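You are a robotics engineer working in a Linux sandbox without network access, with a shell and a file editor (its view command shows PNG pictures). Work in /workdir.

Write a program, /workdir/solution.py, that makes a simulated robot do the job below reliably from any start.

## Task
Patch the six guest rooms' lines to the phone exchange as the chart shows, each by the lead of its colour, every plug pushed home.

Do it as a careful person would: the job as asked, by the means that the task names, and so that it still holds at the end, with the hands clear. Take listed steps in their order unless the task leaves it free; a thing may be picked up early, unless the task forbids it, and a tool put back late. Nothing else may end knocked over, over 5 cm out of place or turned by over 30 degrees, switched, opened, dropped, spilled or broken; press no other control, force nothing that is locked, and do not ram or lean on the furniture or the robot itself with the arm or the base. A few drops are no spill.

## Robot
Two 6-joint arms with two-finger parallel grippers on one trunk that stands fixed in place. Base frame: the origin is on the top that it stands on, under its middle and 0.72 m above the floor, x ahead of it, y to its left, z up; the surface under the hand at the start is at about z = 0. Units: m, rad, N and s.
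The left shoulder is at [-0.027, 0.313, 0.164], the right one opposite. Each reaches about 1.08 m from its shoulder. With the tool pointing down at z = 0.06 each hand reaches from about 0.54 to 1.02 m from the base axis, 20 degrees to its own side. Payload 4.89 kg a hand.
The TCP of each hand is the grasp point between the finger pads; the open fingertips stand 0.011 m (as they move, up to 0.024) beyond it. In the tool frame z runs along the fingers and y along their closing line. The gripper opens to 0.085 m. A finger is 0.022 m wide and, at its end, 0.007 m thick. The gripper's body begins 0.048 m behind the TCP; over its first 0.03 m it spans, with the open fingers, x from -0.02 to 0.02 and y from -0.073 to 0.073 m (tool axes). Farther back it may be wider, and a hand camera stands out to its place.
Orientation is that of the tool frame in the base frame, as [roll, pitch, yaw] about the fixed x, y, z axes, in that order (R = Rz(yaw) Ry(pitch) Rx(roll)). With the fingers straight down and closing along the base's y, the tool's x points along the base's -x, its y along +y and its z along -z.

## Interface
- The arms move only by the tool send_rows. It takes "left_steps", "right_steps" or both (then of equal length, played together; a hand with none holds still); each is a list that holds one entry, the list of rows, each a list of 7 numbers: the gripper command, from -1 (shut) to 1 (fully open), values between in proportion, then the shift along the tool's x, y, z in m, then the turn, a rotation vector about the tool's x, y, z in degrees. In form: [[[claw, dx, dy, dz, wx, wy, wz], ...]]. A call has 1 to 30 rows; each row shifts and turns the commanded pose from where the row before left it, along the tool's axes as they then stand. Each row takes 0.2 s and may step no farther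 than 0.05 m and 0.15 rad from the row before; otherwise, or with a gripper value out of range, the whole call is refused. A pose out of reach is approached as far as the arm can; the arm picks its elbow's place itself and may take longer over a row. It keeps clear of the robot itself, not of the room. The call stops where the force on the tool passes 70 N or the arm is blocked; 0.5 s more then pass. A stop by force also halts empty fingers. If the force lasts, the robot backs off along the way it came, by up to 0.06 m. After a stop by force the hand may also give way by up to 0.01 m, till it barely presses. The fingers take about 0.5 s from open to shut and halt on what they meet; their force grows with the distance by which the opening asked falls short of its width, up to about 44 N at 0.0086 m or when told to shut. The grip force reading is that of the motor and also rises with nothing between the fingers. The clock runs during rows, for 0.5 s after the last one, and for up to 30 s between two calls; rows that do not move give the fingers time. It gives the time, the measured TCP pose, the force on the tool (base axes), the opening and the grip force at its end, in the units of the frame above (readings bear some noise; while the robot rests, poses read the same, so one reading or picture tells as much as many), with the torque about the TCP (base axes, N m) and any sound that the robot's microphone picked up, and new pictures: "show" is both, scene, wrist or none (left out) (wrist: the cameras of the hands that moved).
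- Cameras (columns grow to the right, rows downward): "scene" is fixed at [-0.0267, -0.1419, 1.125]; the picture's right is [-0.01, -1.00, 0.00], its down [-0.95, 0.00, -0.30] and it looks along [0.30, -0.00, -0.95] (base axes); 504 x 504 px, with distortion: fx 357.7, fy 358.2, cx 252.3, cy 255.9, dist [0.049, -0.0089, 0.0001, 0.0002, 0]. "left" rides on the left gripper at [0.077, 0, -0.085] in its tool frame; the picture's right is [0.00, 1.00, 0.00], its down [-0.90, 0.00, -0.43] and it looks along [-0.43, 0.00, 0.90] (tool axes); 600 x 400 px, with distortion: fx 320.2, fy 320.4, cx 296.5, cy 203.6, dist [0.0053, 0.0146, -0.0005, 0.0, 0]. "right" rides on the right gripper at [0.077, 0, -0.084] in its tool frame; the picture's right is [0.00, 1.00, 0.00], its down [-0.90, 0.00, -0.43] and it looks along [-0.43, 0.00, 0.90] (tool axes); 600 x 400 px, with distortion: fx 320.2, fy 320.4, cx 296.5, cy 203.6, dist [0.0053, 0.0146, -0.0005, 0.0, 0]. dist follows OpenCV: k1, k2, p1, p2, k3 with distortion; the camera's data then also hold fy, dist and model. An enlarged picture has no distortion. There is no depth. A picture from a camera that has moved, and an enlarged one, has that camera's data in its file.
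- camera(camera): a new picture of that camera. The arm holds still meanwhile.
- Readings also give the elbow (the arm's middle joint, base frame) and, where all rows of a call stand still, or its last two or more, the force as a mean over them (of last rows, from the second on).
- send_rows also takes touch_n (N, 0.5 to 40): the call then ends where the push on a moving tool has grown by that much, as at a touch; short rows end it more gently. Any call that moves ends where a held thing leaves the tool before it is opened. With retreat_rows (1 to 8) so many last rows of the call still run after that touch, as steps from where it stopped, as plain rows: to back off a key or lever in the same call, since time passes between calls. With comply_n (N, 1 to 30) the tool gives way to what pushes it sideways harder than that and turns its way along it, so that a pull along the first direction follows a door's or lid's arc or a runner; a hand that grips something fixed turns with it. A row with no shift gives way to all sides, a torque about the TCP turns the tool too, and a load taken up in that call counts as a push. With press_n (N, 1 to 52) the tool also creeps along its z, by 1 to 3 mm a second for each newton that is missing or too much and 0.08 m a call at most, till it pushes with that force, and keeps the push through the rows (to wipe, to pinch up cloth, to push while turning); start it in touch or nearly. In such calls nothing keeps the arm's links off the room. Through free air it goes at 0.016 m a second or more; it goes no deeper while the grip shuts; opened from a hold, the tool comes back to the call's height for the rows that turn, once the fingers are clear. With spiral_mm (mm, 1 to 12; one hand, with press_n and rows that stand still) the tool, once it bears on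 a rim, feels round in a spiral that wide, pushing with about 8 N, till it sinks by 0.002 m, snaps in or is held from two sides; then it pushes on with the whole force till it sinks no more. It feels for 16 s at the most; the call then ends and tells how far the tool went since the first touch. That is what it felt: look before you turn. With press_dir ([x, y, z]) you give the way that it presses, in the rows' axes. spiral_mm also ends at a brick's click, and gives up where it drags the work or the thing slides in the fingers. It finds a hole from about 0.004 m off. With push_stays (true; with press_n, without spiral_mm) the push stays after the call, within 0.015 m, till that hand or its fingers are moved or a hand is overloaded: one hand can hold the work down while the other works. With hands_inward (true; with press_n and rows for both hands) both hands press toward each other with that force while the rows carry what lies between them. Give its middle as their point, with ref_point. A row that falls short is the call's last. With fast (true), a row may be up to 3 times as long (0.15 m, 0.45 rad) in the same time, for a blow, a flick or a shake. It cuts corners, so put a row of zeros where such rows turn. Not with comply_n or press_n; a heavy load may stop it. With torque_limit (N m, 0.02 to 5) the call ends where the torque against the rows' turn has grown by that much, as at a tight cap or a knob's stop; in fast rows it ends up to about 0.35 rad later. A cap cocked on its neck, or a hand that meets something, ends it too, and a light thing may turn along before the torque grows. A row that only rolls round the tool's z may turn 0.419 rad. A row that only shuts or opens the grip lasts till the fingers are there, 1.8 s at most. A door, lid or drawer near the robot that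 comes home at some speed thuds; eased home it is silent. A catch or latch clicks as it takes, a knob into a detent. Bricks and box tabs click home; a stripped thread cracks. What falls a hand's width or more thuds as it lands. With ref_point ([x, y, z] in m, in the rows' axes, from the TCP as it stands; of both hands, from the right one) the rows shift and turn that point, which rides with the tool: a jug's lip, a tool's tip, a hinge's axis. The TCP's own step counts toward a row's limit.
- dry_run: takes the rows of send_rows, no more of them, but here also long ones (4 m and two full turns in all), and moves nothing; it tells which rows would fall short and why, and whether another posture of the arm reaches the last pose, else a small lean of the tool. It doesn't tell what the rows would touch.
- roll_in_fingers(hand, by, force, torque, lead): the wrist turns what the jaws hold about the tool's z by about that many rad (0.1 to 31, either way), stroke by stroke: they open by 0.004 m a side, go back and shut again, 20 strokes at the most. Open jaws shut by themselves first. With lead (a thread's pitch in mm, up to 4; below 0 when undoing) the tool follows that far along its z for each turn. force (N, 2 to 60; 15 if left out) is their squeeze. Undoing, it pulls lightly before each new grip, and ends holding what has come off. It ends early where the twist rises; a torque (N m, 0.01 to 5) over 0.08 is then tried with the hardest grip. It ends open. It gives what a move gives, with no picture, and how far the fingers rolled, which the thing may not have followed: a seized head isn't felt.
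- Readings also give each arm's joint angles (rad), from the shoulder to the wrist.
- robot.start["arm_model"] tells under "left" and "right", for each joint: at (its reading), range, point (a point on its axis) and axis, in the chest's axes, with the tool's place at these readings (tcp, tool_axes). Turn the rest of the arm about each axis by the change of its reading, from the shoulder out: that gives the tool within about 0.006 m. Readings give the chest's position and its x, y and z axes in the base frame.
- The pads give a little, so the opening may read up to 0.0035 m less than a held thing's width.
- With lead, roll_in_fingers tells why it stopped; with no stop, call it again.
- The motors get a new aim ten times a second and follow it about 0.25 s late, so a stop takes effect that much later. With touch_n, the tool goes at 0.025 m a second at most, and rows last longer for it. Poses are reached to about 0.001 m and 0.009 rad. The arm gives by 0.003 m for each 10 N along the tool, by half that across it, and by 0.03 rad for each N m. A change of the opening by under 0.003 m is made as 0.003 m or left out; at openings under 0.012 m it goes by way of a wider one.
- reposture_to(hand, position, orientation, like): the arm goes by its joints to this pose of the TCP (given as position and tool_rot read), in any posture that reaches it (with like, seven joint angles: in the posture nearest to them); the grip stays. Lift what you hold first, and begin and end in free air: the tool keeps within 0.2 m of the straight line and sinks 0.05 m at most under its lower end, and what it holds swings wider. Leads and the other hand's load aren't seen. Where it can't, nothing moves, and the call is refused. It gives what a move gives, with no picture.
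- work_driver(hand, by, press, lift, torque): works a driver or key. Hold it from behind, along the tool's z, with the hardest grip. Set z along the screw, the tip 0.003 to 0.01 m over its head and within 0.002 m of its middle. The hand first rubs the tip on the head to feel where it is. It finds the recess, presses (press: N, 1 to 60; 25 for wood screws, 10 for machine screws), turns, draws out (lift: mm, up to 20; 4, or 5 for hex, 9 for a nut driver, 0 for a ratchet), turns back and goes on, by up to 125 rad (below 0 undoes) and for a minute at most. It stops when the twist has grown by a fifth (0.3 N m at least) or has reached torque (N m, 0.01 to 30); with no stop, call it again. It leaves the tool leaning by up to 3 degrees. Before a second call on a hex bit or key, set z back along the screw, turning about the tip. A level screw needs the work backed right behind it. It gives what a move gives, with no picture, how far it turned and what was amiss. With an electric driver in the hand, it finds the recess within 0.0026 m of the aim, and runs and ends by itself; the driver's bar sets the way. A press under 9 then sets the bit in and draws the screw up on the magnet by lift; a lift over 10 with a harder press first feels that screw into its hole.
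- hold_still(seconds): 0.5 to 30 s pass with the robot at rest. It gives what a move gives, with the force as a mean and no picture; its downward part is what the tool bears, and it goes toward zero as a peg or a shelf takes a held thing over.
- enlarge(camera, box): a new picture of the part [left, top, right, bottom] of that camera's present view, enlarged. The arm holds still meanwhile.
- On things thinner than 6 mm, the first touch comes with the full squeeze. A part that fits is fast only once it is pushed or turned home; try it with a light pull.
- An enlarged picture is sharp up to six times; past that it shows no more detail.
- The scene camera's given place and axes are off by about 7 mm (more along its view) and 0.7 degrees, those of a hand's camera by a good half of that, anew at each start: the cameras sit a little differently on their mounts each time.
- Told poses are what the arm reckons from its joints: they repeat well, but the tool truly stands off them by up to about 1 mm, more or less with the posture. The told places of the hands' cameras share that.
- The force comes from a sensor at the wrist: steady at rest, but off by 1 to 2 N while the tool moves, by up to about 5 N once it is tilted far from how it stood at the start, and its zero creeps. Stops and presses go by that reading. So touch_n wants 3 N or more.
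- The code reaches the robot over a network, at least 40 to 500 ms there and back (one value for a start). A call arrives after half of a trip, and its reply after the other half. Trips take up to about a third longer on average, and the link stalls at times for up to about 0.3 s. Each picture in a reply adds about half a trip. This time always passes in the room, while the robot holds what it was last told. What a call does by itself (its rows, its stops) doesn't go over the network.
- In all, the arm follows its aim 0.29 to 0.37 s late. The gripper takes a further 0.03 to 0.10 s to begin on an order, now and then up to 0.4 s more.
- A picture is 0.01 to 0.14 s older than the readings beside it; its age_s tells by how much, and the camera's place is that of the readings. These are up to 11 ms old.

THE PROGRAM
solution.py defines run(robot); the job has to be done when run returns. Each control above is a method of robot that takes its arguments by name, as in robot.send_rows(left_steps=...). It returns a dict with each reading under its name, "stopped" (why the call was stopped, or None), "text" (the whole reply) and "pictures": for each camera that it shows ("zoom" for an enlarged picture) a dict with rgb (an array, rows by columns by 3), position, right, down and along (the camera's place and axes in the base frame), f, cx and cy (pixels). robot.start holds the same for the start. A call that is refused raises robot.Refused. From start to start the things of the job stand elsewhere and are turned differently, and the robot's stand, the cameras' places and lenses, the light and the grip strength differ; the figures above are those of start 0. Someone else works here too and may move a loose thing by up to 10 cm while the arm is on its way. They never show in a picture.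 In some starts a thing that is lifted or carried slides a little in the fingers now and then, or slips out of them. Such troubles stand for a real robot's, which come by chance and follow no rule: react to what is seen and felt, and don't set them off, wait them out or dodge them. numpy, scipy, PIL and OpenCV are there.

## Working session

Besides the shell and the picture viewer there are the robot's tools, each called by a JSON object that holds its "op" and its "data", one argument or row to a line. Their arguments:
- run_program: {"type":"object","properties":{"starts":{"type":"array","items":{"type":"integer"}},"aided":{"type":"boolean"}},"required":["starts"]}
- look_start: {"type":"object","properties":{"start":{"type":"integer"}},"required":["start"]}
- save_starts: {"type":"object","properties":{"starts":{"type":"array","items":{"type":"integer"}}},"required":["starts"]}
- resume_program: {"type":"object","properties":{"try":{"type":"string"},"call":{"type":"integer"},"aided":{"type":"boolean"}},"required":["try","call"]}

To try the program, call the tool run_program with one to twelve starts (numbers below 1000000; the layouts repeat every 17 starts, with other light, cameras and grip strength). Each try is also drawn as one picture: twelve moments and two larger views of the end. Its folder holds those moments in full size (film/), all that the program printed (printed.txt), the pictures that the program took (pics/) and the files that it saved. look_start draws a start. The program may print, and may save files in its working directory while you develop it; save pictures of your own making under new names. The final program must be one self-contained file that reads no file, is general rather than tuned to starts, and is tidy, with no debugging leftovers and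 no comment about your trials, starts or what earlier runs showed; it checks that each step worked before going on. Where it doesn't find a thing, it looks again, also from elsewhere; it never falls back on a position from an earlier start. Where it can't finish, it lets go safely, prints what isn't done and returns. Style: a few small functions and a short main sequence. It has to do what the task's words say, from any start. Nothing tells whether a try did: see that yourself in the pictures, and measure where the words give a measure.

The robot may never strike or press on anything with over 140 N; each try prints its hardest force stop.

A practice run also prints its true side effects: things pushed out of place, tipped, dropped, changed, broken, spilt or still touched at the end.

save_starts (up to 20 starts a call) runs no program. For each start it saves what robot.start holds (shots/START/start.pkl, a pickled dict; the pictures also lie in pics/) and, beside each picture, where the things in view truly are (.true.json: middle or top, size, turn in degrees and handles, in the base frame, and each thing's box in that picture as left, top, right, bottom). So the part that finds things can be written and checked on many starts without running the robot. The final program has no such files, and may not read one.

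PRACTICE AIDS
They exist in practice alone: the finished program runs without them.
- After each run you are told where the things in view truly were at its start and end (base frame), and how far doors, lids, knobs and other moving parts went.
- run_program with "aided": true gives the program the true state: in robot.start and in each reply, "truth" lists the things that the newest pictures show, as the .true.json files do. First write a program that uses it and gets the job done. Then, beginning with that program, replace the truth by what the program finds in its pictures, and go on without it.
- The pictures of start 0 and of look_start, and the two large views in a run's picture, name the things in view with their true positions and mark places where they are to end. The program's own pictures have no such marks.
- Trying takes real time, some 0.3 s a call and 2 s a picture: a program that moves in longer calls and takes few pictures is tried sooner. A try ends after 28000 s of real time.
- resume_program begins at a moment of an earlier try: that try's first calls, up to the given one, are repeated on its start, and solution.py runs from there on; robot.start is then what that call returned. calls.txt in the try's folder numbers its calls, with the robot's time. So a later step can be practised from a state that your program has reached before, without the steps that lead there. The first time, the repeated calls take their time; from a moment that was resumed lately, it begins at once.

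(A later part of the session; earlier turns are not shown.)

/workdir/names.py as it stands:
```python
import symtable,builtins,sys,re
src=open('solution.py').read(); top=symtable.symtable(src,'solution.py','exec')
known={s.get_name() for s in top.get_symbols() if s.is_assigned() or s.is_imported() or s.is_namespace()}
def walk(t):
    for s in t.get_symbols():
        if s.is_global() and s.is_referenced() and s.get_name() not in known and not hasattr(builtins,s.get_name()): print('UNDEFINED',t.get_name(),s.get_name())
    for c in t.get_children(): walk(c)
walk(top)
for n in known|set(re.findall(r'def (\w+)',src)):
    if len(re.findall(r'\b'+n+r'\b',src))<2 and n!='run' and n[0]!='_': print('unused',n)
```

```bash
cd /workdir && grep -v "push\|^$" runs/042_start325/out.txt; python3 lg.py 40_326 40_329 40_337 | grep -v "handed" | cut -c1-230 | head -90
```

```text
yellow -> room 112  call 458 t 784.9
  grasp left direct score 0.71 [-108.   49.    7.] [-84.   0.   0.] 0.026000000000000002 
  took 0.0151 36.6
  held 0.09 x -2.2 z 2.5 pitch -12.7 gap 0.0147 
  lay 1.6 0 [-198.   43.    7.] -124 TIPPED
yellow -> room 112  call 477 t 840.7
  grasp left direct score 0.83 [-192.   51.    6.] [-114.    1.    0.] 0.026000000000000002 
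  took 0.0151 36.3
  held -0.16 x 3.3 z 1.1 pitch -5.4 gap 0.0151 
  in at 0.0 0.0
True
yellow -> exchange A  call 500 t 894.9
  grasp right direct score 0.93 [-76. 215.   7.] [66.  0.  0.] 0.026000000000000002 
  took 0.0151 37.0
  held 0.86 x -0.9 z 0.1 pitch -0.3 gap 0.0151 
  in at 0.0 0.0
True
== runs/040_start326
purple>116@270 | left direct 0.93 [-33 39 7] [-15 0 10] 0.02 | took 0.0157 36.3 | T: the plug lies on its side.
purple>D@307 | FORCED | left cord 0.00 [-192 3 3] [9 0 0] 0.018 | took 0.0032 36.9 | !! 318 touch | !! 321 touch | T: the lead did not come up in the fingers.
purple>D@325 | left relay 0.87 [-30 -7 8] [-32 -12 10] 0.02 | took 0.0151 36.8 | lay 0.7 0 [-101 -92 7] -80
yellow>A@393 | FORCED | left pin 0.86 [-6 475 7] [58 0 0] 0.026 | took 0.0115 36.9 | over 0.014 [0.1 -0.2 0.1] | NOT HANDED | lay 0.2 0 [25 438 7] 38
blue>C@500 | left direct 0.88 [-40 -88 7] [-24 0 0] 0.026 | took 0.014 36.6 | T: the plug lies on its side.
blue>C@516 | T: the plug is no longer there.
blue>C@524 | T: the plug is no longer there.
blue>C@530 | left cord 0.86 [-61 -77 3] [-26 0 0] 0.018 | took 0.0076 36.8 | lay 2.2 0 [-102 -179 7] -76
blue>C@551 | right direct 0.90 [-98 -133 7] [-47 0 0] 0.026 | took 0.014 36.9 | T: the plug lies on its side.
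green>E@632 | right direct 0.92 [-29 -171 7] [0 0 0] 0.02 | took 0.014 37.0 | T: the plug lies on its side.
green>E@646 | right direct 0.91 [-67 -249 7] [-41 7 0] 0.026 | took 0.014 36.8 | T: the plug lies on its side.
green>113@695 | T: no hand fits around the lead.
green>113@703 | T: no hand fits around the lead.
green>113@706 | left cord 0.49 [-179 -199 3] [35 0 0] 0.018 | took 0.0023 36.9 | lay 0.2 0 [-114 -211 7] 15
green>113@746 | right cord 0.00 [-96 -171 3] [9 0 0] 0.018 | !! 785 touch | T: something is in the way of the fingers.
green>113@786 | left cord 0.00 [-168 -237 3] [34 0 0] 0.018 | took 0.0023 36.7 | hoist 0.17 [-116 -215 158]
green>113@832 | left cord 0.00 [-131 -182 3] [16 0 0] 0.018 | took 0.0023 37.1 | !! 881 touch | !! 884 touch | T: the lead did not come up in the fingers.
green>113@888 | right cord 0.00 [-189 -207 3] [19 0 0] 0.018 | took 0.0023 36.8 | !! 933 touch | !! 936 touch | T: the lead did not come up in the fingers.
green>113@940 | T: no hand fits around the lead.
green>113@975 | right cord 0.00 [-203 -211 3] [25 0 0] 0.018 | took 0.0032 36.1 | !! 987 touch | !! 992 touch | T: the lead did not come up in the fingers.
green>113@996 | left cord 0.00 [-186 -242 3] [15 0 0] 0.018 | took 0.0023 36.5 | hoist 0.18 [-131 -219 169]
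green>113@1014 | left cord 0.00 [-203 -244 3] [-19 0 0] 0.018 | took 0.0032 36.8 | hoist 0.2 [-141 -220 182]
green>113@1037 | left cord 0.00 [-214 -217 3] [60 0 0] 0.018 | took 0.0032 36.3 | !! 1055 touch | !! 1060 touch | T: the lead did not come up in the fingers.
green>113@1064 | right direct 0.83 [-62 -144 7] [45 0 -10] 0.02 | !! 1075 touch | T: something is in the way of the fingers.
green>113@1076 | right direct 0.82 [-62 -147 8] [44 7 -10] 0.02 | !! 1085 touch | T: something is in the way of the fingers.
green>113@1086 | left cord 0.00 [-191 -192 3] [16 0 0] 0.018 | took 0.002 36.6 | !! 1105 touch | !! 1110 touch | T: the lead did not come up in the fingers.
green>113@1114 | right cord 0.00 [-106 -191 3] [41 0 0] 0.018 | !! 1157 touch | took 0.0029 34.7 | lay 0.9 0 [-143 -118 7] 81
red>B@1164 | FORCED | right pin 0.89 [65 -359 7] [-7 0 0] 0.018 | took 0.0115 36.6 | over 0.014 [-2.6 0.8 0.2] | NOT HANDED | lay 0.2 0 [55 -311 7] 13
red>111@1215 | right cord 0.78 [-46 -215 3] [-34 0 0] 0.018 | took 0.0023 36.8 | lay 0.4 0 [-36 -315 7] -64
white>115@1320 | FORCED | right direct 0.61 [-23 -207 7] [0 0 0] 0.02 | took 0.0148 37.1 | !! 1331 touch | !! 1334 touch | T: the lead did not come up in the fingers.
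LEFT [] 1432 2778.2
== runs/040_start329
yellow>A@357 | left direct 0.68 [-30 -26 7] [2 0 0] 0.026 | took 0.0196 25.7 | T: the plug lies on its side.
yellow>A@371 | right direct 0.60 [-34 -27 7] [6 7 0] 0.02 | took 0.02 25.3 | !! 384 touch | lay 2.5 0 [-109 -197 7] -84 TIPPED
yellow>A@393 | left direct 0.80 [-129 -119 7] [-103 0 0] 0.026 | took 0.0141 26.1 | T: the plug lies on its side.
blue>114@477 | right cord 0.74 [-48 121 3] [-30 0 0] 0.018 | took 0.003 25.6 | lay 2.1 0 [-93 20 7] -80
blue>114@515 | left direct 0.72 [-100 16 7] [-94 0 0] 0.026 | took 0.0196 26.0 | T: the plug lies on its side.
blue>C@565 | right pin 0.84 [-46 209 7] [62 -12 0] 0.026 | took 0.0115 25.7 | lay 2.1 0 [-127 146 7] 82
red>B@617 | FORCED | right pin 0.88 [221 -255 7] [-9 0 0] 0.018 | took 0.0115 25.9 | over 0.0144 [-0.7 0.1 0 ] | NOT HANDED | lay 3.4 0 [284 -300 7] -19
red>B@647 | right direct 0.94 [277 -312 7] [9 0 0] 0.026 | took 0.0141 25.6 | T: the plug lies on its side.
red>111@695 | right relay 0.85 [-30 -211 9] [-77 0 20] 0.02 | took 0.0141 26.1 | lay 2.6 0 [68 -411 7] -67 TIPPED | !! 714 touch 
green>113@795 | FORCED | left cord 0.00 [-178 -151 3] [-17 0 0] 0.018 | took 0.0033 25.9 | !! 834 touch | !! 838 touch | T: the lead did not come up in the fingers.
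green>113@842 | T: no hand fits around the lead.
green>113@876 | right direct 0.59 [-83 -164 7] [-4 0 0] 0.026 | took 0.0033 26.0 | T: the lead did not come up in the fingers.
green>113@891 | T: no hand fits around the lead.
green>113@922 | T: no hand fits around the lead.
green>113@957 | right direct 0.68 [-34 -165 7] [-11 0 10] 0.02 | took 0.0152 25.7 | !! 974 touch | !! 980 touch | T: the lead caught or slipped on the way.
green>113@985 | right direct 0.83 [-59 -171 7] [11 0 0] 0.02 | took 0.0033 9.7 | T: the lead did not come up in the fingers.
green>113@1000 | T: no hand fits around the lead.
green>113@1003 | T: no hand fits around the lead.
green>113@1006 | T: no hand fits around the lead.
green>113@1033 | left cord 0.00 [-110 -95 3] [46 0 0] 0.018 | !! 1067 touch | T: something is in the way of the fingers.
green>113@1068 | left cord 0.00 [-124 -109 3] [52 0 0] 0.018 | !! 1100 touch | took 0.003 25.4 | !! 1104 touch | T: the lead caught or slipped on the way.
green>113@1109 | T: no hand fits around the lead.
green>113@1117 | right relay 0.71 [-51 -159 9] [-23 0 20] 0.02 | took 0.0141 26.3 | !! 1128 touch | !! 1138 touch | T: the lead caught or slipped on the way.
green>113@1143 | right direct 0.69 [-94 -176 7] [172 0 0] 0.026 | took 0.0152 26.1 | !! 1159 touch | T: the lead caught or slipped on the way.
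green>113@1164 | right direct 0.59 [-106 -167 7] [4 15 0] 0.026 | took 0.0141 26.0 | T: the plug lies on its side.
white>115@1202 | FORCED | right pin 0.82 [14 -444 7] [-39 0 0] 0.026 | took 0.0115 25.7 | over 0.0141 [-0.2 0 0.3] | NOT HANDED | lay 0.2 0 [32 -398 7] -19
green>113@1274 | right cord 0.00 [-94 -158 6] [-27 12 0] 0.018 | !! 1321 touch | T: something is in the way of the fingers.
green>113@1322 | right cord 0.00 [-130 -107 3] [-36 0 0] 0.018 | took 0.003 26.0 | lay 0.3 0 [-140 -185 7] -66
LEFT [] 1421 3247.9
== runs/040_start337
purple>D@292 | left relay 0.94 [-35 -129 8] [-37 -25 -0] 0.026 | took 0.0148 29.4 | lay 2.0 0 [-94 -197 7] -77
yellow>112@367 | left direct 0.87 [-31 172 7] [-2 0 0] 0.026 | took 0.014 29.6 | T: the plug lies on its side.
yellow>112@381 | right direct 0.89 [-107 295 7] [62 0 0] 0.026 | took 0.014 29.8 | T: the plug lies on its side.
yellow>A@438 | left relay 0.66 [-27 169 8] [19 -25 0] 0.026 | took 0.0151 29.9 | !! 452 touch | !! 458 touch | T: the lead caught or slipped on the way.
yellow>A@463 | left relay 0.90 [-47 171 10] [51 -38 0] 0.026 | took 0.0148 29.2 | lay 0.3 0 [-97 218 7] 81
yellow>A@481 | left direct 0.73 [-98 230 7] [77 0 0] 0.026 | took 0.0196 30.0 | T: the plug lies on its side.
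yellow>A@493 | left pin 0.70 [-91 261 7] [75 0 0] 0.026 | took 0.014 30.1 | lay 0.3 0 [-112 297 7] 85
blue>114@537 | FORCED | left pin 0.85 [174 381 7] [-32 12 0] 0.018 | took 0.0115 29.8 | over 0.014 [2 -3.5 -4.4] | NOT HANDED | lay 0.3 0 [149 335 7] -52
green>113@642 | FORCED | T: no hand fits around the lead.
green>113@651 | T: no hand fits around the lead.
green>113@654 | T: no hand fits around the lead.
green>113@657 | T: no hand fits around the lead.
green>113@666 | T: no hand fits around the lead.
green>113@695 | left cord 0.00 [-113 -141 3] [-47 0 0] 0.018 | took 0.0036 30.1 | lay 1.2 0 [-102 -183 7] -57
green>113@733 | left cord 0.00 [-168 -106 3] [-34 0 0] 0.018 | took 0.0036 29.8 | hoist 0.19 [-110 -130 164]
green>113@763 | left cord 0.00 [-189 -99 3] [6 0 0] 0.018 | took 0.0032 29.9 | hoist 0.21 [-124 -126 180]
green>113@818 | left cord 0.00 [-203 -126 3] [-50 0 0] 0.018 | took 0.0032 30.0 | !! 889 touch | !! 893 touch | T: the lead did not come up in the fingers.
green>113@897 | left direct 0.88 [-44 -202 7] [-47 0 10] 0.02 | took 0.0148 29.6 | held -0.16 x 2.5 z -3.6 pitch 10.0 gap 0.0151 | NOT IN | lay 12.2 -20 [112 -303 7] -37 TIPPED | !! 992 touch 
green>113@994 | right direct 0.60 [103 -303 7] [-77 0 0] 0.026 | took 0.0203 30.2 | T: the plug lies on its side.
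green>113@1011 | right pin 0.59 [110 -333 7] [-77 0 0] 0.026 | took 0.014 30.2 | lay 0.7 0 [53 -469 7] -97
green>113@1027 | right direct 0.64 [45 -441 7] [-122 0 0] 0.026 | took 0.0196 29.5 | T: the plug lies on its side.
green>113@1042 | right pin 0.61 [26 -467 7] [-128 0 0] 0.026 | took 0.014 29.6 | lay 1.5 0 [72 -484 7] -108
green>113@1061 | right cord 0.54 [50 -393 3] [8 0 0] 0.018 | took 0.0032 29.7 | lay 1.6 0 [76 -320 7] 38
green>113@1095 | right cord 0.52 [-57 -320 6] [150 -12 0] 0.018 | took 0.0029 29.9 | lay 1.9 0 [-55 -297 7] 140
red>B@1143 | right pin 0.81 [201 -347 7] [-15 0 0] 0.018 | took 0.0115 30.2 | lay 0.2 0 [174 -388 7] -35
red>111@1187 | FORCED | right pin 0.91 [17 -343 7] [-60 0 0] 0.026 | took 0.0115 29.9 | over 0.014 [-0.7 1.4 -0.2] | NOT HANDED | lay 0.2 0 [33 -370 7] -60
red>111@1219 | left direct 0.91 [-48 -203 7] [2 0 0] 0.02 | took 0.014 29.4 | T: the plug lies on its side.
```

```bash
cd /workdir && ls && cp -r src src_v14 && wc -l src/* && cat mk.sh fin.sh
```

```text
cal.pkl
chart.pkl
dev0.py
devlib.py
e1.py
e10.py
e2.py
e3.py
e4.py
e5.py
e6.py
e7.py
e8.py
e9.py
ed.py
endpics.py
fin.sh
final_v12.py
final_v13.py
held.pkl
ins.sh
lg.py
lg.sh
mk.sh
mont.py
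names.py
o0.txt
o1.txt
pics
rs.py
runs
sh.py
shots
solution.py
src
src_v1
src_v10
src_v11
src_v12
src_v13
src_v2
src_v3
src_v4
src_v5
src_v6
src_v7
src_v8
src_v9
st.py
start0
sv.py
t1.py
t10.py
t11.py
t12.py
t13.py
t14.py
t15.py
t16.py
t17.py
t18.py
t19.py
t2.py
t20.py
t21.py
t22.py
t23.py
t24.py
t25.py
t26.py
t27.py
t28.py
t29.py
t3.py
t30.py
t31.py
t32.py
t33.py
t34.py
t35.py
t4.py
t5.py
t6.py
t7.py
t8.py
t9.py
v
  105 src/a_base.py
  163 src/b_arm.py
   89 src/c_boxes.py
   43 src/collect.py
   73 src/d_chart.py
   44 src/dev_log.py
  199 src/e_leads.py
   41 src/e_leadz_held.py
  365 src/f_desk.py
  734 src/g_work.py
   23 src/reach.py
   25 src/x_exp.py.txt
   45 src/x_lift.py.txt
   36 src/x_roll.py.txt
    6 src/x_stress.py.txt
 1991 total
cd /workdir; cat src/[a-z]_*.py src/dev_log.py $1 > solution.py; python3 names.py
cd /workdir; cat src/[a-z]_*.py | grep -v '# DEV$' > solution.py; python3 names.py
```

```bash
cd /workdir && cat src/a_*.py src/b_*.py
```

```text
"""Patch the guest rooms' lines to the phone exchange as the chart shows.

The hand cameras find the jack boxes, calibrate themselves on the jacks and read the chart. Then each
plug is found by its colour, taken, measured in the fingers and pushed into its jack until it snaps in.
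A plug that lies badly is first laid down anew, and one on its side is righted by passing it from hand
to hand. At the end the jacks are inspected from above.
"""
import contextlib
import functools
import itertools
from dataclasses import dataclass, replace

import cv2
import numpy as np
from scipy import ndimage
from scipy.optimize import least_squares, linear_sum_assignment
from scipy.spatial import ConvexHull
from scipy.spatial.distance import cdist
from scipy.spatial.transform import Rotation

MM = 0.001


class Trouble(Exception):
    """A step did not work."""


# ---------------------------------------------------------------- poses and pictures

def pose(position=(0, 0, 0), yaw=0.0, pitch=0.0, roll=0.0):
    """A 4 x 4 transform; the angles are in degrees."""
    result = np.eye(4)
    result[:3, :3] = Rotation.from_euler("xyz", [roll, pitch, yaw], degrees=True).as_matrix()
    result[:3, 3] = position
    return result


def shift(x=0.0, y=0.0, z=0.0):
    result = np.eye(4)
    result[:3, 3] = x, y, z
    return result


def inv(frame):
    return np.linalg.inv(frame)


def apply(frame, points):
    return np.asarray(points, float) @ frame[:3, :3].T + frame[:3, 3]


def apart(frame, other):
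    return np.linalg.norm(frame[:3, 3] - other[:3, 3])


def yaw_of(frame):
    return np.degrees(np.arctan2(-frame[0, 1], frame[1, 1]))


def wrap(angle):
    return (angle + 180.0) % 360.0 - 180.0


def grid(*axes):
    return np.stack(np.meshgrid(*axes, indexing="ij"), -1)


def sample(image, pixels):
    """Values of an image at a two-dimensional array of pixel positions."""
    return cv2.remap(image, pixels.astype(np.float32), None, cv2.INTER_LINEAR,
                     borderMode=cv2.BORDER_REPLICATE)


class View:
    """A picture with its camera; `mount` corrects the camera's told pose."""

    def __init__(self, picture, mount):
        self.rgb = np.asarray(picture["rgb"], np.float32)
        self.size = np.array(self.rgb.shape[1::-1])
        self.focal = np.array([picture["f"], picture.get("fy", picture["f"])])
        self.centre = np.array([picture["cx"], picture["cy"]])
        if picture.get("dist") is not None:
            matrix = np.vstack([np.column_stack([np.diag(self.focal), self.centre]), [0, 0, 1]])
            self.rgb = cv2.undistort(self.rgb, matrix, np.asarray(picture["dist"], float))
        axes = np.column_stack([picture["right"], picture["down"], picture["along"]])
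        self.told = pose(picture["position"])
        self.told[:3, :3] = Rotation.from_matrix(axes).as_matrix()
        self.frame = self.told @ mount

    def project(self, points):
        local = (np.asarray(points) - self.frame[:3, 3]) @ self.frame[:3, :3]
        return self.centre + self.focal * local[..., :2] / np.maximum(local[..., 2:], 1e-3)

    def shows(self, points, margin=0):
        pixels = self.project(points)
        return np.all((pixels >= margin) & (pixels <= self.size - 1 - margin), -1)

    def rays(self, pixels):
        flat = (np.asarray(pixels, float) - self.centre) / self.focal
        return np.concatenate([flat, np.ones_like(flat[..., :1])], -1) @ self.frame[:3, :3].T

    def at_height(self, pixels, z):
        """Where the rays through these pixels meet the level plane at height z."""
        rays = self.rays(pixels)
        return self.frame[:3, 3] + rays * (z - self.frame[2, 3]) / np.minimum(rays[..., 2:], -1e-3)


# ---------------------------------------------------------------- the arms

# A hand's frame lies where the fingers hold a plug: x ahead (away from the camera), z up the
# fingers. A "place" is that frame as (x, y, z, yaw, pitch, roll), with the yaw not wrapped.
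TOOL_IN_HAND = pose((0, 0, 21 * MM), pitch=180)
FULL_GAP, MOST_ROWS, MOST_HEADING = 85 * MM, 30, 130
WRIST, WRIST_LINK, WRIST_OFFSET = (0, 0, 0.263), 0.1, 0.127
SHOULDER_LEVEL, SHOULDER_OFFSET, UPPER_ARM, FOREARM, LINK_RADIUS = 0.164, 0.138, 0.425, 0.392, 0.06


def frame_of(place):
    return pose(place[:3], *place[3:])


def place_of(frame, near_yaw=0.0):
    roll, pitch, yaw = Rotation.from_matrix(frame[:3, :3]).as_euler("xyz", degrees=True)
    return np.array([*frame[:3, 3], near_yaw + wrap(yaw - near_yaw), pitch, roll])


def at_level(place, z):
    return np.array([*place[:2], z, *place[3:]])


def twist(vector):
    """The transform of a shift and a rotation vector."""
    result = shift(*vector[:3])
    result[:3, :3] = cv2.Rodrigues(np.array(vector[3:6], float))[0]
    return result


class Arm:
    """One arm with its gripper and camera."""

    def __init__(self, robot, side):
        self.robot, self.side = robot, side
        self.sign = 1 if side == "left" else -1
        self.reply = robot.start
        self.base = np.array(robot.start["arm_model"][side]["point"][0][:2])
        self.gap = FULL_GAP
        self.heard, self.way_back = "", []
        self.mount, self.boxes, self.table_tint = np.eye(4), None, None
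        self.aim = place_of(self.frame)
        self.first_view = View(robot.camera(camera=side)["pictures"][side], self.mount)
        self.camera_in_hand = inv(self.frame) @ self.first_view.told

    def read(self, name):
        return np.array(self.reply[f"{self.side}_{name}"])

    @property
    def frame(self):
        tool = pose(self.read("position"), *np.degrees(self.read("tool_rot")[::-1]))
        return tool @ inv(TOOL_IN_HAND)

    def radius(self, frame):
        """How far the wrist stands from the arm's base with the hand at this frame."""
        return np.linalg.norm(apply(frame, WRIST)[:2] - self.base)

    def heading(self, frame):
        x, y = apply(frame, WRIST)[:2] - self.base
        return np.degrees(np.arctan2(y, x) + self.sign * np.arcsin(min(1, WRIST_OFFSET / np.hypot(x, y))))

    def place_for(self, frame):
        """The frame as a place, with the yaw that keeps the wrist within its range."""
        return place_of(frame, self.heading(frame))

    def joints(self, frame):
        """The arm's corners from shoulder to wrist with the hand at this frame; None if out of reach."""
        plane = pose((*self.base, SHOULDER_LEVEL), self.heading(frame))
        link = np.cross(plane[:3, 1], frame[:3, 2])
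        out, side, up = apply(inv(plane), apply(frame, WRIST) - WRIST_LINK * link / np.linalg.norm(link))
        span = np.hypot(out, up)
        if not 0.11 < span < UPPER_ARM + FOREARM - 0.01 or abs(yaw_of(plane)) > MOST_HEADING:
            return None
        lift = np.arctan2(up, out) + np.arccos((UPPER_ARM ** 2 + span ** 2 - FOREARM ** 2) / (2 * UPPER_ARM * span))
        x, y, z = UPPER_ARM * np.cos(lift), -self.sign * SHOULDER_OFFSET, UPPER_ARM * np.sin(lift)
        return apply(plane, [(0, 0, 0), (0, y, 0), (x, y, z), (x, 0, z), (out, 0, up), (out, side, up)])

    def path(self, places, step, turn, first=None):
        """The way from the present aim or a first place through these places, cut into steps."""
        path = []
        for start, end in zip([self.aim if first is None else first, *places], places):
            change = np.subtract(end, start)
            count = max(1, np.linalg.norm(change[:3]) / step, np.linalg.norm(change[3:]) / turn)
            path += list(np.linspace(start, end, int(np.ceil(count)) + 1)[1:])
        return path

    def rows(self, path):
        rows, tool = [], frame_of(self.aim) @ TOOL_IN_HAND
        for place in path:
            move = inv(tool) @ frame_of(place) @ TOOL_IN_HAND
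            way = move[:3, 3].round(4)
            angles = Rotation.from_matrix(move[:3, :3]).as_rotvec(degrees=True).round(2)
            rows.append([2 * float(self.gap) / FULL_GAP - 1, *way.tolist(), *angles.tolist()])
            tool = tool @ twist([*way, *np.radians(angles)])
        return rows

    def can_reach(self, *places):
        paths = [self.path(places, 0.02 * coarse, 8 * coarse) for coarse in (1, 1.5, 2.2, 3.5, 8)]
        rows = self.rows(next((path for path in paths if len(path) <= MOST_ROWS), paths[-1]))
        try:
            reply = self.robot.dry_run(**{f"{self.side}_steps": [rows]})
        except self.robot.Refused:
            return False
        return "would fall short" not in reply["text"]

    def move(self, *places, step=0.04, turn=6.5, **options):
        """Go through the places; tells whether the last was reached without a stop."""
        path = [self.aim, *self.path(places, step, turn)]
        rows = self.rows(path[1:])
        for first in range(0, len(rows), MOST_ROWS):
            self.reply = self.robot.send_rows(**{f"{self.side}_steps": [rows[first:first + MOST_ROWS]]}, **options)
            self.heard += " ".join(line for line in self.reply["text"].splitlines() if "heard" in line)
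            if self.reply["stopped"] or "out of reach" in self.reply["text"]:
                misses = [apart(frame_of(place), self.frame) + abs(wrap(place[3] - yaw_of(self.frame))) * MM
                          for place in path]
                self.way_back = path[np.argmin(misses)::-1]
                self.aim = place_of(self.frame, self.way_back[0][3])
                return False
        self.aim = np.array(places[-1], float)
        return True

    def go(self, *places, **options):
        """A move through free air, after which the reading corrects the aim."""
        arrived = self.move(*places, **options)
        error = place_of(self.frame, self.aim[3]) - self.aim
        self.aim = self.aim + error * np.where(np.abs(error) > [1.5 * MM] * 3 + [0.8] * 3, 1.0, 0.35)
        return arrived

    def go_back(self, **options):
        """After a stop, ease off and return the way the hand came."""
        way = self.way_back
        self.go(*way[:2], step=5 * MM)
        self.go(*way[2:], way[-1], **options)

    def go_or_return(self, *places, **options):
        arrived = self.go(*places, **options)
        if not arrived:
            self.go_back(**options)
        return arrived

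    def set_gap(self, gap):
        self.gap = gap
        self.move(self.aim)

    def viewpoint(self, point, distance, yaw=0.0, pitch=0.0, slant=18.0):
        """The place from which the camera sees a point at `slant` degrees to the fingers."""
        sight = distance * np.array([np.sin(np.radians(slant)), 0, -np.cos(np.radians(slant))])
        offset = self.camera_in_hand[:3, 3] + sight
        return place_of(pose(point, yaw, pitch) @ shift(*-offset), yaw)

    def look(self, points=None):
        """A picture from the hand's camera, enlarged to the given points."""
        if points is None:
            return View(self.robot.camera(camera=self.side)["pictures"][self.side], self.mount)
        whole = self.first_view
        whole.frame = self.frame @ self.camera_in_hand @ self.mount
        pixels = whole.project(np.reshape(points, (-1, 3)))
        size = whole.size * np.clip(np.max(np.ptp(pixels, axis=0) / whole.size), 0.18, 0.95)
        corner = np.clip((pixels.min(0) + pixels.max(0) - size) / 2, 0, whole.size - size)
        box = [int(round(edge)) for edge in (*corner, *(corner + size))]
        return View(self.robot.enlarge(camera=self.side, box=box)["pictures"]["zoom"], self.mount)
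```

```bash
cd /workdir && cat src/f_desk.py src/dev_log.py
```

```text
# ---------------------------------------------------------------- moving about the desk

CARRY_LEVEL, TRAVEL_LEVEL, LANES = 0.085, 0.11, (-0.09, -0.06, -0.035)
LEAST_HAND_RADIUS, WRIST_RADII = 0.13, (0.29, 0.35)
DESK_FRONT, DESK_BEHIND, DESK_HALF_WIDTH = -0.08, 0.44, 0.74
CAMERA_POLE = link_solid((0, 0, 0), (0, 0, 0.5), 0.03), Solid(np.vstack(
    [block([-0.055, 0.055], [-0.055, 0.055], [0, 0.02]), block([-0.04, 0.075], [-0.03, 0.03], [0.115])]), False)
NARROW_GAP, WIDE_GAP, LOOKING_GAP = 20 * MM, 26 * MM, 60 * MM

# Postures from which to look at the desk: the hand's yaw and pitch, and the view's angle to the fingers.
FROM_ABOVE = [(yaw, pitch, 15) for yaw in (0, -90, 90) for pitch in (0, 20, 40)]
STRAIGHT_DOWN = (0, 15, 15), (0, 28, 28), (-90, 20, 20), (90, 20, 20)

# The ways to hold a plug so that it can go into a jack, as the hand's frame in the plug's.
JACK_GRIPS = [pose((-back * MM, 0, 0), pitch=lean) @ pose(yaw=yaw)
              for yaw in (0, 180) for back, lean in ((3, 0), (6, 7), (9, 15))]


@dataclass(frozen=True)
class Jack:
    box: int
    number: int

    def frame(self, arm, depth=HOME):
        """The frame of a plug whose nose is so deep in this jack."""
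        return arm.boxes[self.box] @ shift(*JACKS[self.number]) @ shift(depth - NOSE_TIP)

    def approach(self, arm, grip, depth=-3.5 * MM):
        """The places by which a hand comes down in front of this jack."""
        front = arm.place_for(self.frame(arm, depth) @ grip)
        return at_level(front, CARRY_LEVEL), front

    def __str__(self):
        return f"room 11{self.number + 1}" if self.box == GUESTS else f"exchange {'ABCDEF'[self.number]}"


ALL_JACKS = [Jack(box, number) for box in (GUESTS, EXCHANGE) for number in range(len(JACKS))]


@functools.lru_cache
def hand_outline(gap):
    """Points on the fingers, gripper, wrist and camera, in the hand's frame."""
    inner = gap / 2 / MM
    heights, depths, widths = np.transpose([
        (-2.5, 11, inner + 7), (1.5, 11, inner + 12.5), (5.5, 11, inner + 14.5), (35, 11, inner + 16),
        (44, 19, inner + 31), (55, 20, inner + 33), (88, 25, 68), (105, 38, 68), (120, 40, 45), (190, 42, 42),
        (210, 55, 55), (330, 60, 60)])
    points = [block([-105, -80, -55], [-25, 0, 25], [85, 110, 135])]
    for z in [-2.5, 1.5, *np.arange(5.5, 110, 5), *np.arange(120, 331, 30)]:
        ys = np.linspace(inner if z < 70 else 0, np.interp(z, heights, widths), 3)
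        points.append(block(np.linspace(-1, 1, 4) * np.interp(z, heights, depths), [*ys, *-ys], [z]))
    return np.vstack(points) * MM


def finger_solids(arm):
    inner = arm.gap / 2 / MM - 3
    return [Solid(apply(arm.frame, block([-13, 13], [side * inner, side * (inner + 12)], [0, 40]) * MM), False)
            for side in (1, -1)]


def link_solids(arm, frame):
    """The base, shoulder and upper arm with the hand at this frame."""
    joints = arm.joints(frame)
    corners = [(*arm.base, 0.03), *([] if joints is None else joints[:3])]
    return [link_solid(start, end, LINK_RADIUS + 0.015) for start, end in zip(corners, corners[1:])]


def rest_place(arm):
    return np.array([0.09, arm.sign * 0.15, 0.63, 0, 0, 0])


def clearance(points, solids):
    return min((solid.distance(points).min() for solid in solids), default=1.0)


def off_base(arm, place, wrist_radius):
    """The place with the hand leant and drawn away from its own arm's base; None if it is far enough."""
    frame = frame_of(place)
    radius = np.linalg.norm(place[:2] - arm.base)
    out = np.array([*(place[:2] - arm.base), 0]) / radius
    push = max(0, LEAST_HAND_RADIUS - radius)
    lean = np.arcsin(max(-1, (wrist_radius - radius - push) / WRIST[2])) - np.arcsin(frame[:3, 2] @ out)
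    frame = twist([0, 0, 0, *np.cross((0, 0, lean), out)]) @ frame
    return np.array([*(place[:3] + push * out), *place_of(frame, place[3])[3:]]) if lean > 0 else None


def round_base(arm, corners, wrist_radius=WRIST_RADII[0]):
    """The way through the corners, bent where the hand would come too near its own arm's base."""
    places = [corners[0]]
    for start, end in zip(corners, corners[1:]):
        steps = np.linspace(start, end, int(np.linalg.norm((end - start)[:2]) / 0.035) + 2)[1:]
        *between, last = [off_base(arm, place, wrist_radius) for place in steps]
        places += [place for place in between if place is not None] + [end if last is None else last]
    return [*places[:-1], corners[-1]]


class Desk:
    """The two arms, of which one works at a time, and what is known of the things on the desk."""

    def __init__(self, robot):
        self.arms = [Arm(robot, side) for side in ("left", "right")]
        self.working = set(self.arms)
        self.idle_links = {arm: link_solids(other, frame_of(rest_place(other)))
                           for arm, other in itertools.permutations(self.arms)}
        self.no_direct = False  # DEV
        self.middle, self.solids = shift(0.3), []
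        self.hands = {jack: [] for jack in ALL_JACKS}
        self.wanted, self.seated, self.standing_out, self.draped = {}, {}, [], set()
        self.overview, self.last_seen, self.tried = None, {}, []
        self.tipped, self.pitch = None, 0

    def local(self, points):
        """Points as seen from the middle between the two boxes."""
        return apply(inv(self.middle), points)

    def nearest_first(self, point):
        return sorted(self.arms, key=lambda arm: -arm.sign * self.local(point)[1])

    def seats(self, colour):
        """Where the plugs of a colour sit in their jacks."""
        return [jack.frame(self.arms[0])[:3, 3] for jack in self.seated if self.wanted[jack] == colour]

    def seat(self, jack):
        """Note that a plug sits in this jack, and keep the fingers off it and its stiff end of cord."""
        self.seated[jack] = Solid(apply(jack.frame(self.arms[0]), [*BODY, *ring(-38 * MM, 4 * MM)]))

    def room(self, arm, frame, gap):
        """How far hand and arm stay from the boxes, the chart and the walls; -1 if out of reach."""
        joints = arm.joints(frame)
        if joints is None:
            return -1.0

        def leeway(points):
            x, y, _ = self.local(points).T
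            return min(clearance(points, self.solids), DESK_BEHIND - x.max(), DESK_HALF_WIDTH - np.abs(y).max())

        links = np.linspace(joints[2:-1], joints[3:], 6).reshape(-1, 3)
        return min(leeway(apply(frame, hand_outline(gap))), min(leeway(links), *links[:, 2]) - LINK_RADIUS)

    def over_boxes(self, points, margin=0.055):
        """Which of the points lie over the boxes, behind them or within a margin in front of them."""
        x, y, _ = self.local(points).T
        return (x > -margin) & (np.abs(y) < BOX_SPACING + 0.01)

    def in_lane(self, place, lane, level):
        """The place drawn back to a lane in front of the boxes."""
        x, y, _ = self.local(place[:3])
        return np.array([*apply(self.middle, (min(x, lane), y, 0))[:2], level, *place[3:]])

    def is_free(self, arm, places, first=None):
        """Whether the way through the places is roomy, or at least no tighter than at its ends."""
        room = [self.room(arm, frame_of(place), arm.gap) for place in arm.path(places, 0.025, 15, first)]
        return min(room) >= min(0.012, room[0], max(room[-1], 0)) - 2 * MM

    def route(self, arm, goal, then=()):
        """Places that lead the hand clear of everything to the goal, or None. Leads go by a lane."""
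        carrying = arm.gap == 0
        level = CARRY_LEVEL if carrying else TRAVEL_LEVEL
        first, last = (at_level(place, max(place[2], level)) for place in (arm.aim, goal))
        low = min(first[2], last[2])
        lanes = [[self.in_lane(place, lane, low) for place in (first, last)] for lane in LANES]
        level_way = [at_level(first, low), at_level(last, low)]
        turn_first = [np.array([*first[:3], *last[3:]]), at_level(last, max(first[2], last[2]))]
        if not carrying:
            ways = [[], level_way, turn_first, lanes[1]]
        elif self.over_boxes(np.linspace(first, last, 20)[:, :3]).any():
            ways = [*lanes, level_way]
        else:
            ways = [level_way, *lanes]
        for way, wrist_radius in itertools.product(ways, WRIST_RADII if carrying else WRIST_RADII[:1]):
            places = [*round_base(arm, [first, *way, last], wrist_radius), goal]
            if self.is_free(arm, places, first) and arm.can_reach(*places, *then):
                return places
        return None

    def straighten(self, arm):
        """Stand a steeply leaning hand upright, if need be farther from its arm's base."""
        if frame_of(arm.aim)[2, 2] < 0.85:
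            self.back_out(arm)

    def back_out(self, arm):
        """Leave a cramped posture: away from the arm's base, upward and upright."""
        bearing = np.degrees(np.arctan2(*(arm.aim[:2] - arm.base)[::-1]))
        for up, away, aside in itertools.product((0.04, 0.15), (0.06, 0.15, 0), (0, 0.1, -0.1)):
            moved = arm.aim + [*apply(pose(yaw=bearing), (away, aside, up)), 0, 0, 0]
            places = [at_level(arm.aim, arm.aim[2] + 0.01), moved, moved * [1, 1, 1, 1, 0, 0]]
            if self.is_free(arm, places) and arm.can_reach(*places):
                return arm.go_or_return(*places)
        return False

    def travel(self, arm, goal, then=()):
        places = self.route(arm, goal, then)
        return places is not None and arm.go_or_return(*places)

    def park(self, arm):
        rest = rest_place(arm)
        for _ in range(3):
            if self.travel(arm, rest):
                self.working.discard(arm)
                return
            if not self.travel(arm, rest + [0.25, -arm.sign * 0.1, -0.22, 0, 0, 0]):
                self.back_out(arm)
        raise Trouble(f"the {arm.side} arm did not get out of the way")

    def use(self, arm):
        """Make room for an arm by parking the other one."""
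        for other in self.working - {arm}:
            self.park(other)
        self.working.add(arm)

    def lookouts(self, point, distance, postures):
        """Arms and places from which to look at a point; first those that are new and from which little is hidden."""
        around, found = block(*[np.linspace(-0.09, 0.09, 7)] * 2, [0.01]) + (*point[:2], 0), []
        for rank, arm in enumerate(self.nearest_first(point)):
            solids = self.solids + self.idle_links[arm]
            for number, posture in enumerate(postures):
                place = arm.viewpoint((*point[:2], 0), distance, *posture)
                frame = frame_of(place)
                if self.room(arm, frame, LOOKING_GAP) > 0.02:
                    rays = np.linspace(around, (frame @ arm.camera_in_hand)[:3, 3], 20)
                    hidden = np.any([solid.distance(rays) < 0 for solid in solids + link_solids(arm, frame)], (0, 1))
                    cost = 40 * hidden.mean() + 8 * rank + number + 2 * self.tries_near(frame, 0.04)
                    found.append((cost, arm, place))
        return [(arm, place) for _, arm, place in sorted(found, key=lambda item: item[0])]

    def survey(self, point, size=0.15, distance=0.38, postures=FROM_ABOVE):
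        """A look from above at the desk within `size` of a point, or None if no camera gets there."""
        for arm, place in self.lookouts(point, distance, postures):
            self.use(arm)
            arm.gap = LOOKING_GAP
            if self.travel(arm, place):
                arm.robot.tag = 'survey'  # DEV
                self.tried.append(arm.frame)
                view = arm.look(apply(pose((*point[:2], 0), place[3]), [(-size, 0, 0), (size, 0, 0)]))
                if arm.table_tint is None:
                    around = grid(*[np.linspace(-0.08, 0.08, 40)] * 2, [0])[:, :, 0] + point
                    arm.table_tint = np.median(tints(sample(view.rgb, view.project(around))), (0, 1))
                return self.see(arm, view)
        return None

    def see(self, arm, view):
        """The view with its leads and loose plugs made out."""
        solids = [*self.solids, *CAMERA_POLE, *finger_solids(arm)]
        solids += [solid for each in self.arms for solid in link_solids(each, each.frame)]
        sight = Sight(view, arm.table_tint, solids)
        arm.robot.note(solids=[(q.planes, np.unique(q.points.astype(np.float32), axis=0)[::1 if len(q.points) < 900 else 4], q.coloured) for q in solids], tint=arm.table_tint)  # DEV
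        sight.plugs = [plug for plug in sight.plugs if all(
            np.linalg.norm(view.project(seat) - view.project(plug.frame[:3, 3])) > 0.012 * sight.scale
            for seat in self.seats(plug.colour))]
        self.last_seen.update({plug.colour: plug.frame[:3, 3] for plug in sight.plugs if plug.is_clear})
        return sight

    def tries_near(self, frame, distance):
        """How often a hand has been to about this place for the present jack; in the same posture counts more."""
        return sum(1 + 0.5 * np.allclose(frame, earlier, atol=0.08)
                   for earlier in self.tried if apart(frame, earlier) < distance)


# ---------------------------------------------------------------- getting to know the desk

def raise_arms(desk):
    for arm in sorted(desk.arms, key=lambda arm: arm.sign * arm.aim[1]):
        arm.go(at_level(arm.aim, max(arm.aim[2], 0.33)), (0.36, arm.sign * 0.36, 0.5, 0, 0, 0))


def locate_boxes(desk, arm):
    """Find the boxes from above, looking again until they are in the middle of the picture."""
    for y in (0, 0.15, -0.12):
        middle = shift(0.3, y)
        for _ in range(3):
            arm.go(arm.viewpoint(apply(middle, (0.04, 0, BOX_HEIGHT)), 0.40, slant=15))
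            guess, (score, middle) = middle, find_boxes(arm.look())
            print('boxes', round(score, 2), middle[:2, 3], yaw_of(middle))  # DEV
            if score > 0.45 and apart(guess, middle) < 0.03:
                desk.middle = middle
                desk.solids = [box_solid(middle @ shift(y=side * BOX_SPACING / 2)) for side in (1, -1)]
                return
    raise Trouble("the jack boxes were not found")


def calibrate(desk, arm):
    """Look at the jacks from several sides to learn the camera's mount and the boxes' frames."""
    sightings = []
    arm.mount, arm.boxes, _ = adjust(sightings, desk.middle)
    for aside in (35, 20):
        postures = (0, -20, 0.24), (-aside, -15, 0.2), (0, 0, 0.2), (aside, -15, 0.2)
        for which, (yaw, pitch, distance) in itertools.product((GUESTS, EXCHANGE)[::arm.sign], postures):
            row = apply(arm.boxes[which], block([0], [-0.125, 0.125], [0.01, 0.06]))
            if any(desk.travel(arm, arm.viewpoint(row.mean(0), distance, yaw, lean, 28)) for lean in (pitch, 0)):
                view = arm.look(row)
                sightings.append((view, which, find_jacks(view, arm.boxes[which], which, 0.02)))
                arm.mount, arm.boxes, _ = adjust(sightings, desk.middle)
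        sightings = [(view, which, find_jacks(view, arm.boxes[which], which, 3 * MM)) for view, which, _ in sightings]
        arm.mount, arm.boxes, misfit = adjust(sightings, desk.middle)
        print('calibrated', arm.side, [len(s[2]) for s in sightings], round(misfit, 2), (arm.boxes[0] + arm.boxes[1])[:3, 3] / 2)  # DEV
        counts = np.bincount([which for _, which, jacks in sightings for _ in jacks], minlength=2)
        if counts.min() >= 10 and misfit < 1.5:
            between = np.mean(arm.boxes, axis=0)
            desk.middle = pose((*between[:2, 3], 0), yaw_of(between))
            desk.solids[:2] = map(box_solid, arm.boxes)
            return
    raise Trouble(f"the {arm.side} camera did not make out the jacks")


def learn_reach(desk, arm):
    """Note for each jack the grips in which this arm can bring a plug to it."""
    arm.gap = NARROW_GAP
    desk.travel(arm, arm.place_for(desk.middle @ shift(0, -arm.sign * 0.1, 0.2)))
    for jack, grip in itertools.product(ALL_JACKS, JACK_GRIPS):
        above, front = jack.approach(arm, grip, -5 * MM)
        if desk.route(arm, above, [front]) is not None:
            desk.hands[jack].append((arm, grip))
    print('reach', arm.side, [''.join(str(i) for i, g in enumerate(JACK_GRIPS) if any(a is arm and h is g for a, h in desk.hands[j])) for j in ALL_JACKS])  # DEV


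def study_chart(desk, arm):
    """Read which colour each jack is to get, looking again until the chart is clear."""
    for y in (0, 0.1, -0.1):
        chart = desk.middle @ shift(0.18, y)
        for _ in range(3):
            centre = apply(chart @ SHEET, (0.15, 0, 0))
            any(desk.travel(arm, arm.viewpoint(centre, 0.40, 0, pitch, 19)) for pitch in (-30, -20, -10))
            view = arm.look()
            score, chart = find_chart(view, desk.middle)
            rows = read_chart(view, chart)
            print('chart', round(score, 2), chart[:2, 3], yaw_of(chart), rows)  # DEV
            if rows and score > 0.62:
                desk.solids.append(chart_solid(chart))
                desk.wanted = {Jack(box, number): COLOURS.index(colour)
                               for colour, numbers in rows.items() for box, number in enumerate(numbers)}
                return
    raise Trouble("the chart could not be read")


def get_to_know(desk):
    left, right = desk.arms
    raise_arms(desk)
    desk.use(left)
    locate_boxes(desk, left)
    calibrate(desk, left)
    study_chart(desk, left)
    learn_reach(desk, left)
    desk.use(right)
    calibrate(desk, right)
    learn_reach(desk, right)


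def order_leads(desk):
    """Look over both sides of the desk; the leads' colours, side by side and uppermost first.

    That side begins whose loose ends will be drawn farthest in front of the boxes.
    """
    breaks = np.zeros(len(COLOURS))
    for x, y in ((0.14, -0.37), (-0.08, -0.37), (0.14, 0.37), (-0.08, 0.37)):
        sight = desk.survey(apply(desk.middle, (x, y, 0)))
        breaks += [sight.breaks(colour) if sight else 0 for colour in range(len(COLOURS))]
    ys = [desk.local(desk.last_seen.get(colour, (0, -1, 0)))[1] for colour in range(len(COLOURS))]
    inward = {jack: desk.local(jack.frame(desk.arms[0])[:3, 3])[1] * np.sign(ys[colour])
              for jack, colour in desk.wanted.items()}
    first_side = ys[desk.wanted[min((jack for jack in inward if inward[jack] > 0), key=inward.get)]]
    print('breaks', dict(zip(COLOURS, breaks.tolist())))  # DEV
    ranks = [(y * first_side < 0, abs(y) > BOX_SPACING, count, abs(y)) for y, count in zip(ys, breaks)]
    return sorted(range(len(COLOURS)), key=lambda colour: ranks[colour])


import pickle, time, builtins
_out = open('out.txt', 'w')
np.set_printoptions(precision=4, suppress=True, linewidth=200)
def print(*a, **k):
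    builtins.print(*a, **k, file=_out, flush=True)
class Tap:
    """Dev wrapper: logs calls and pictures."""
    def __init__(s, robot):
        s.r = robot; s.start = robot.start; s.Refused = robot.Refused; s.n = s.moves = 0; s.tag = ''; s.state = {k: v for k, v in robot.start.items() if k not in ('pictures', 'text')}
        s.f = open('log.pkl', 'wb'); s.truth = robot.start.get('truth'); s.desk = None; s.dry = open('dry.txt', 'w')
    def note(s, **k):
        if s.f.tell() > 30e6 and 'pic' in k: s.f = open(f'log{s.n:05d}.pkl', 'wb')
        pickle.dump(dict(n=s.n, tag=s.tag, **k), s.f); s.f.flush()
    def error(s, plug):
        T = [t for t in s.truth or [] if COLOURS[plug.colour]+' phone' in t['name'] and 'yaw' in t]
        if not T: return ''
        t = min(T, key=lambda t: np.linalg.norm(t['centre'] - plug.frame[:3, 3]))
        return 'true ' + str((apply(inv(plug.frame), t['centre'])*1e3 - [4.8, 0, 0]).round(1)) + f" {t.get('tilt')}"
    def __getattr__(s, name):
        fn = getattr(s.r, name)
        def call(**k):
            o = fn(**k); s.n += 1; s.moves += name != 'dry_run'
            if 'time' in o: s.state = {a: v for a, v in o.items() if a not in ('pictures', 'text', 'truth')}
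            if name in ('camera', 'enlarge'):
                p = dict(list(o['pictures'].values())[0]); s.truth = o.get('truth')
                p['rgb'] = cv2.imencode('.png', p['rgb'])[1]; x = {}
                if s.desk:
                    a = s.desk.arms[k['camera'] == 'right']
                    x = dict(mount=a.mount, boxes=a.boxes, tint=a.table_tint, hand=a.frame)
                s.note(pic=p, side=k['camera'], state=s.state, truth=o.get('truth'), **x); s.tag = ''
            elif name == 'dry_run':
                if 'fall short' in o['text']: builtins.print(s.n, o['text'][:230], file=s.dry, flush=True)
            else:
                if o['stopped'] or 'out of reach' in o['text']:
                    print('   !!', s.n, [l[:200] for l in o['text'].split('\n') if 'stopped' in l or 'out of reach' in l])
                for l in o['text'].split('\n'):
                    if 'heard' in l and l.strip() != 'heard: snap': print('   !!', s.n, l)
            return o
        return call
CAP = 900
def meddle(desk, plugs, jacks, attempt): pass
def peek(grasp, spot): pass
```

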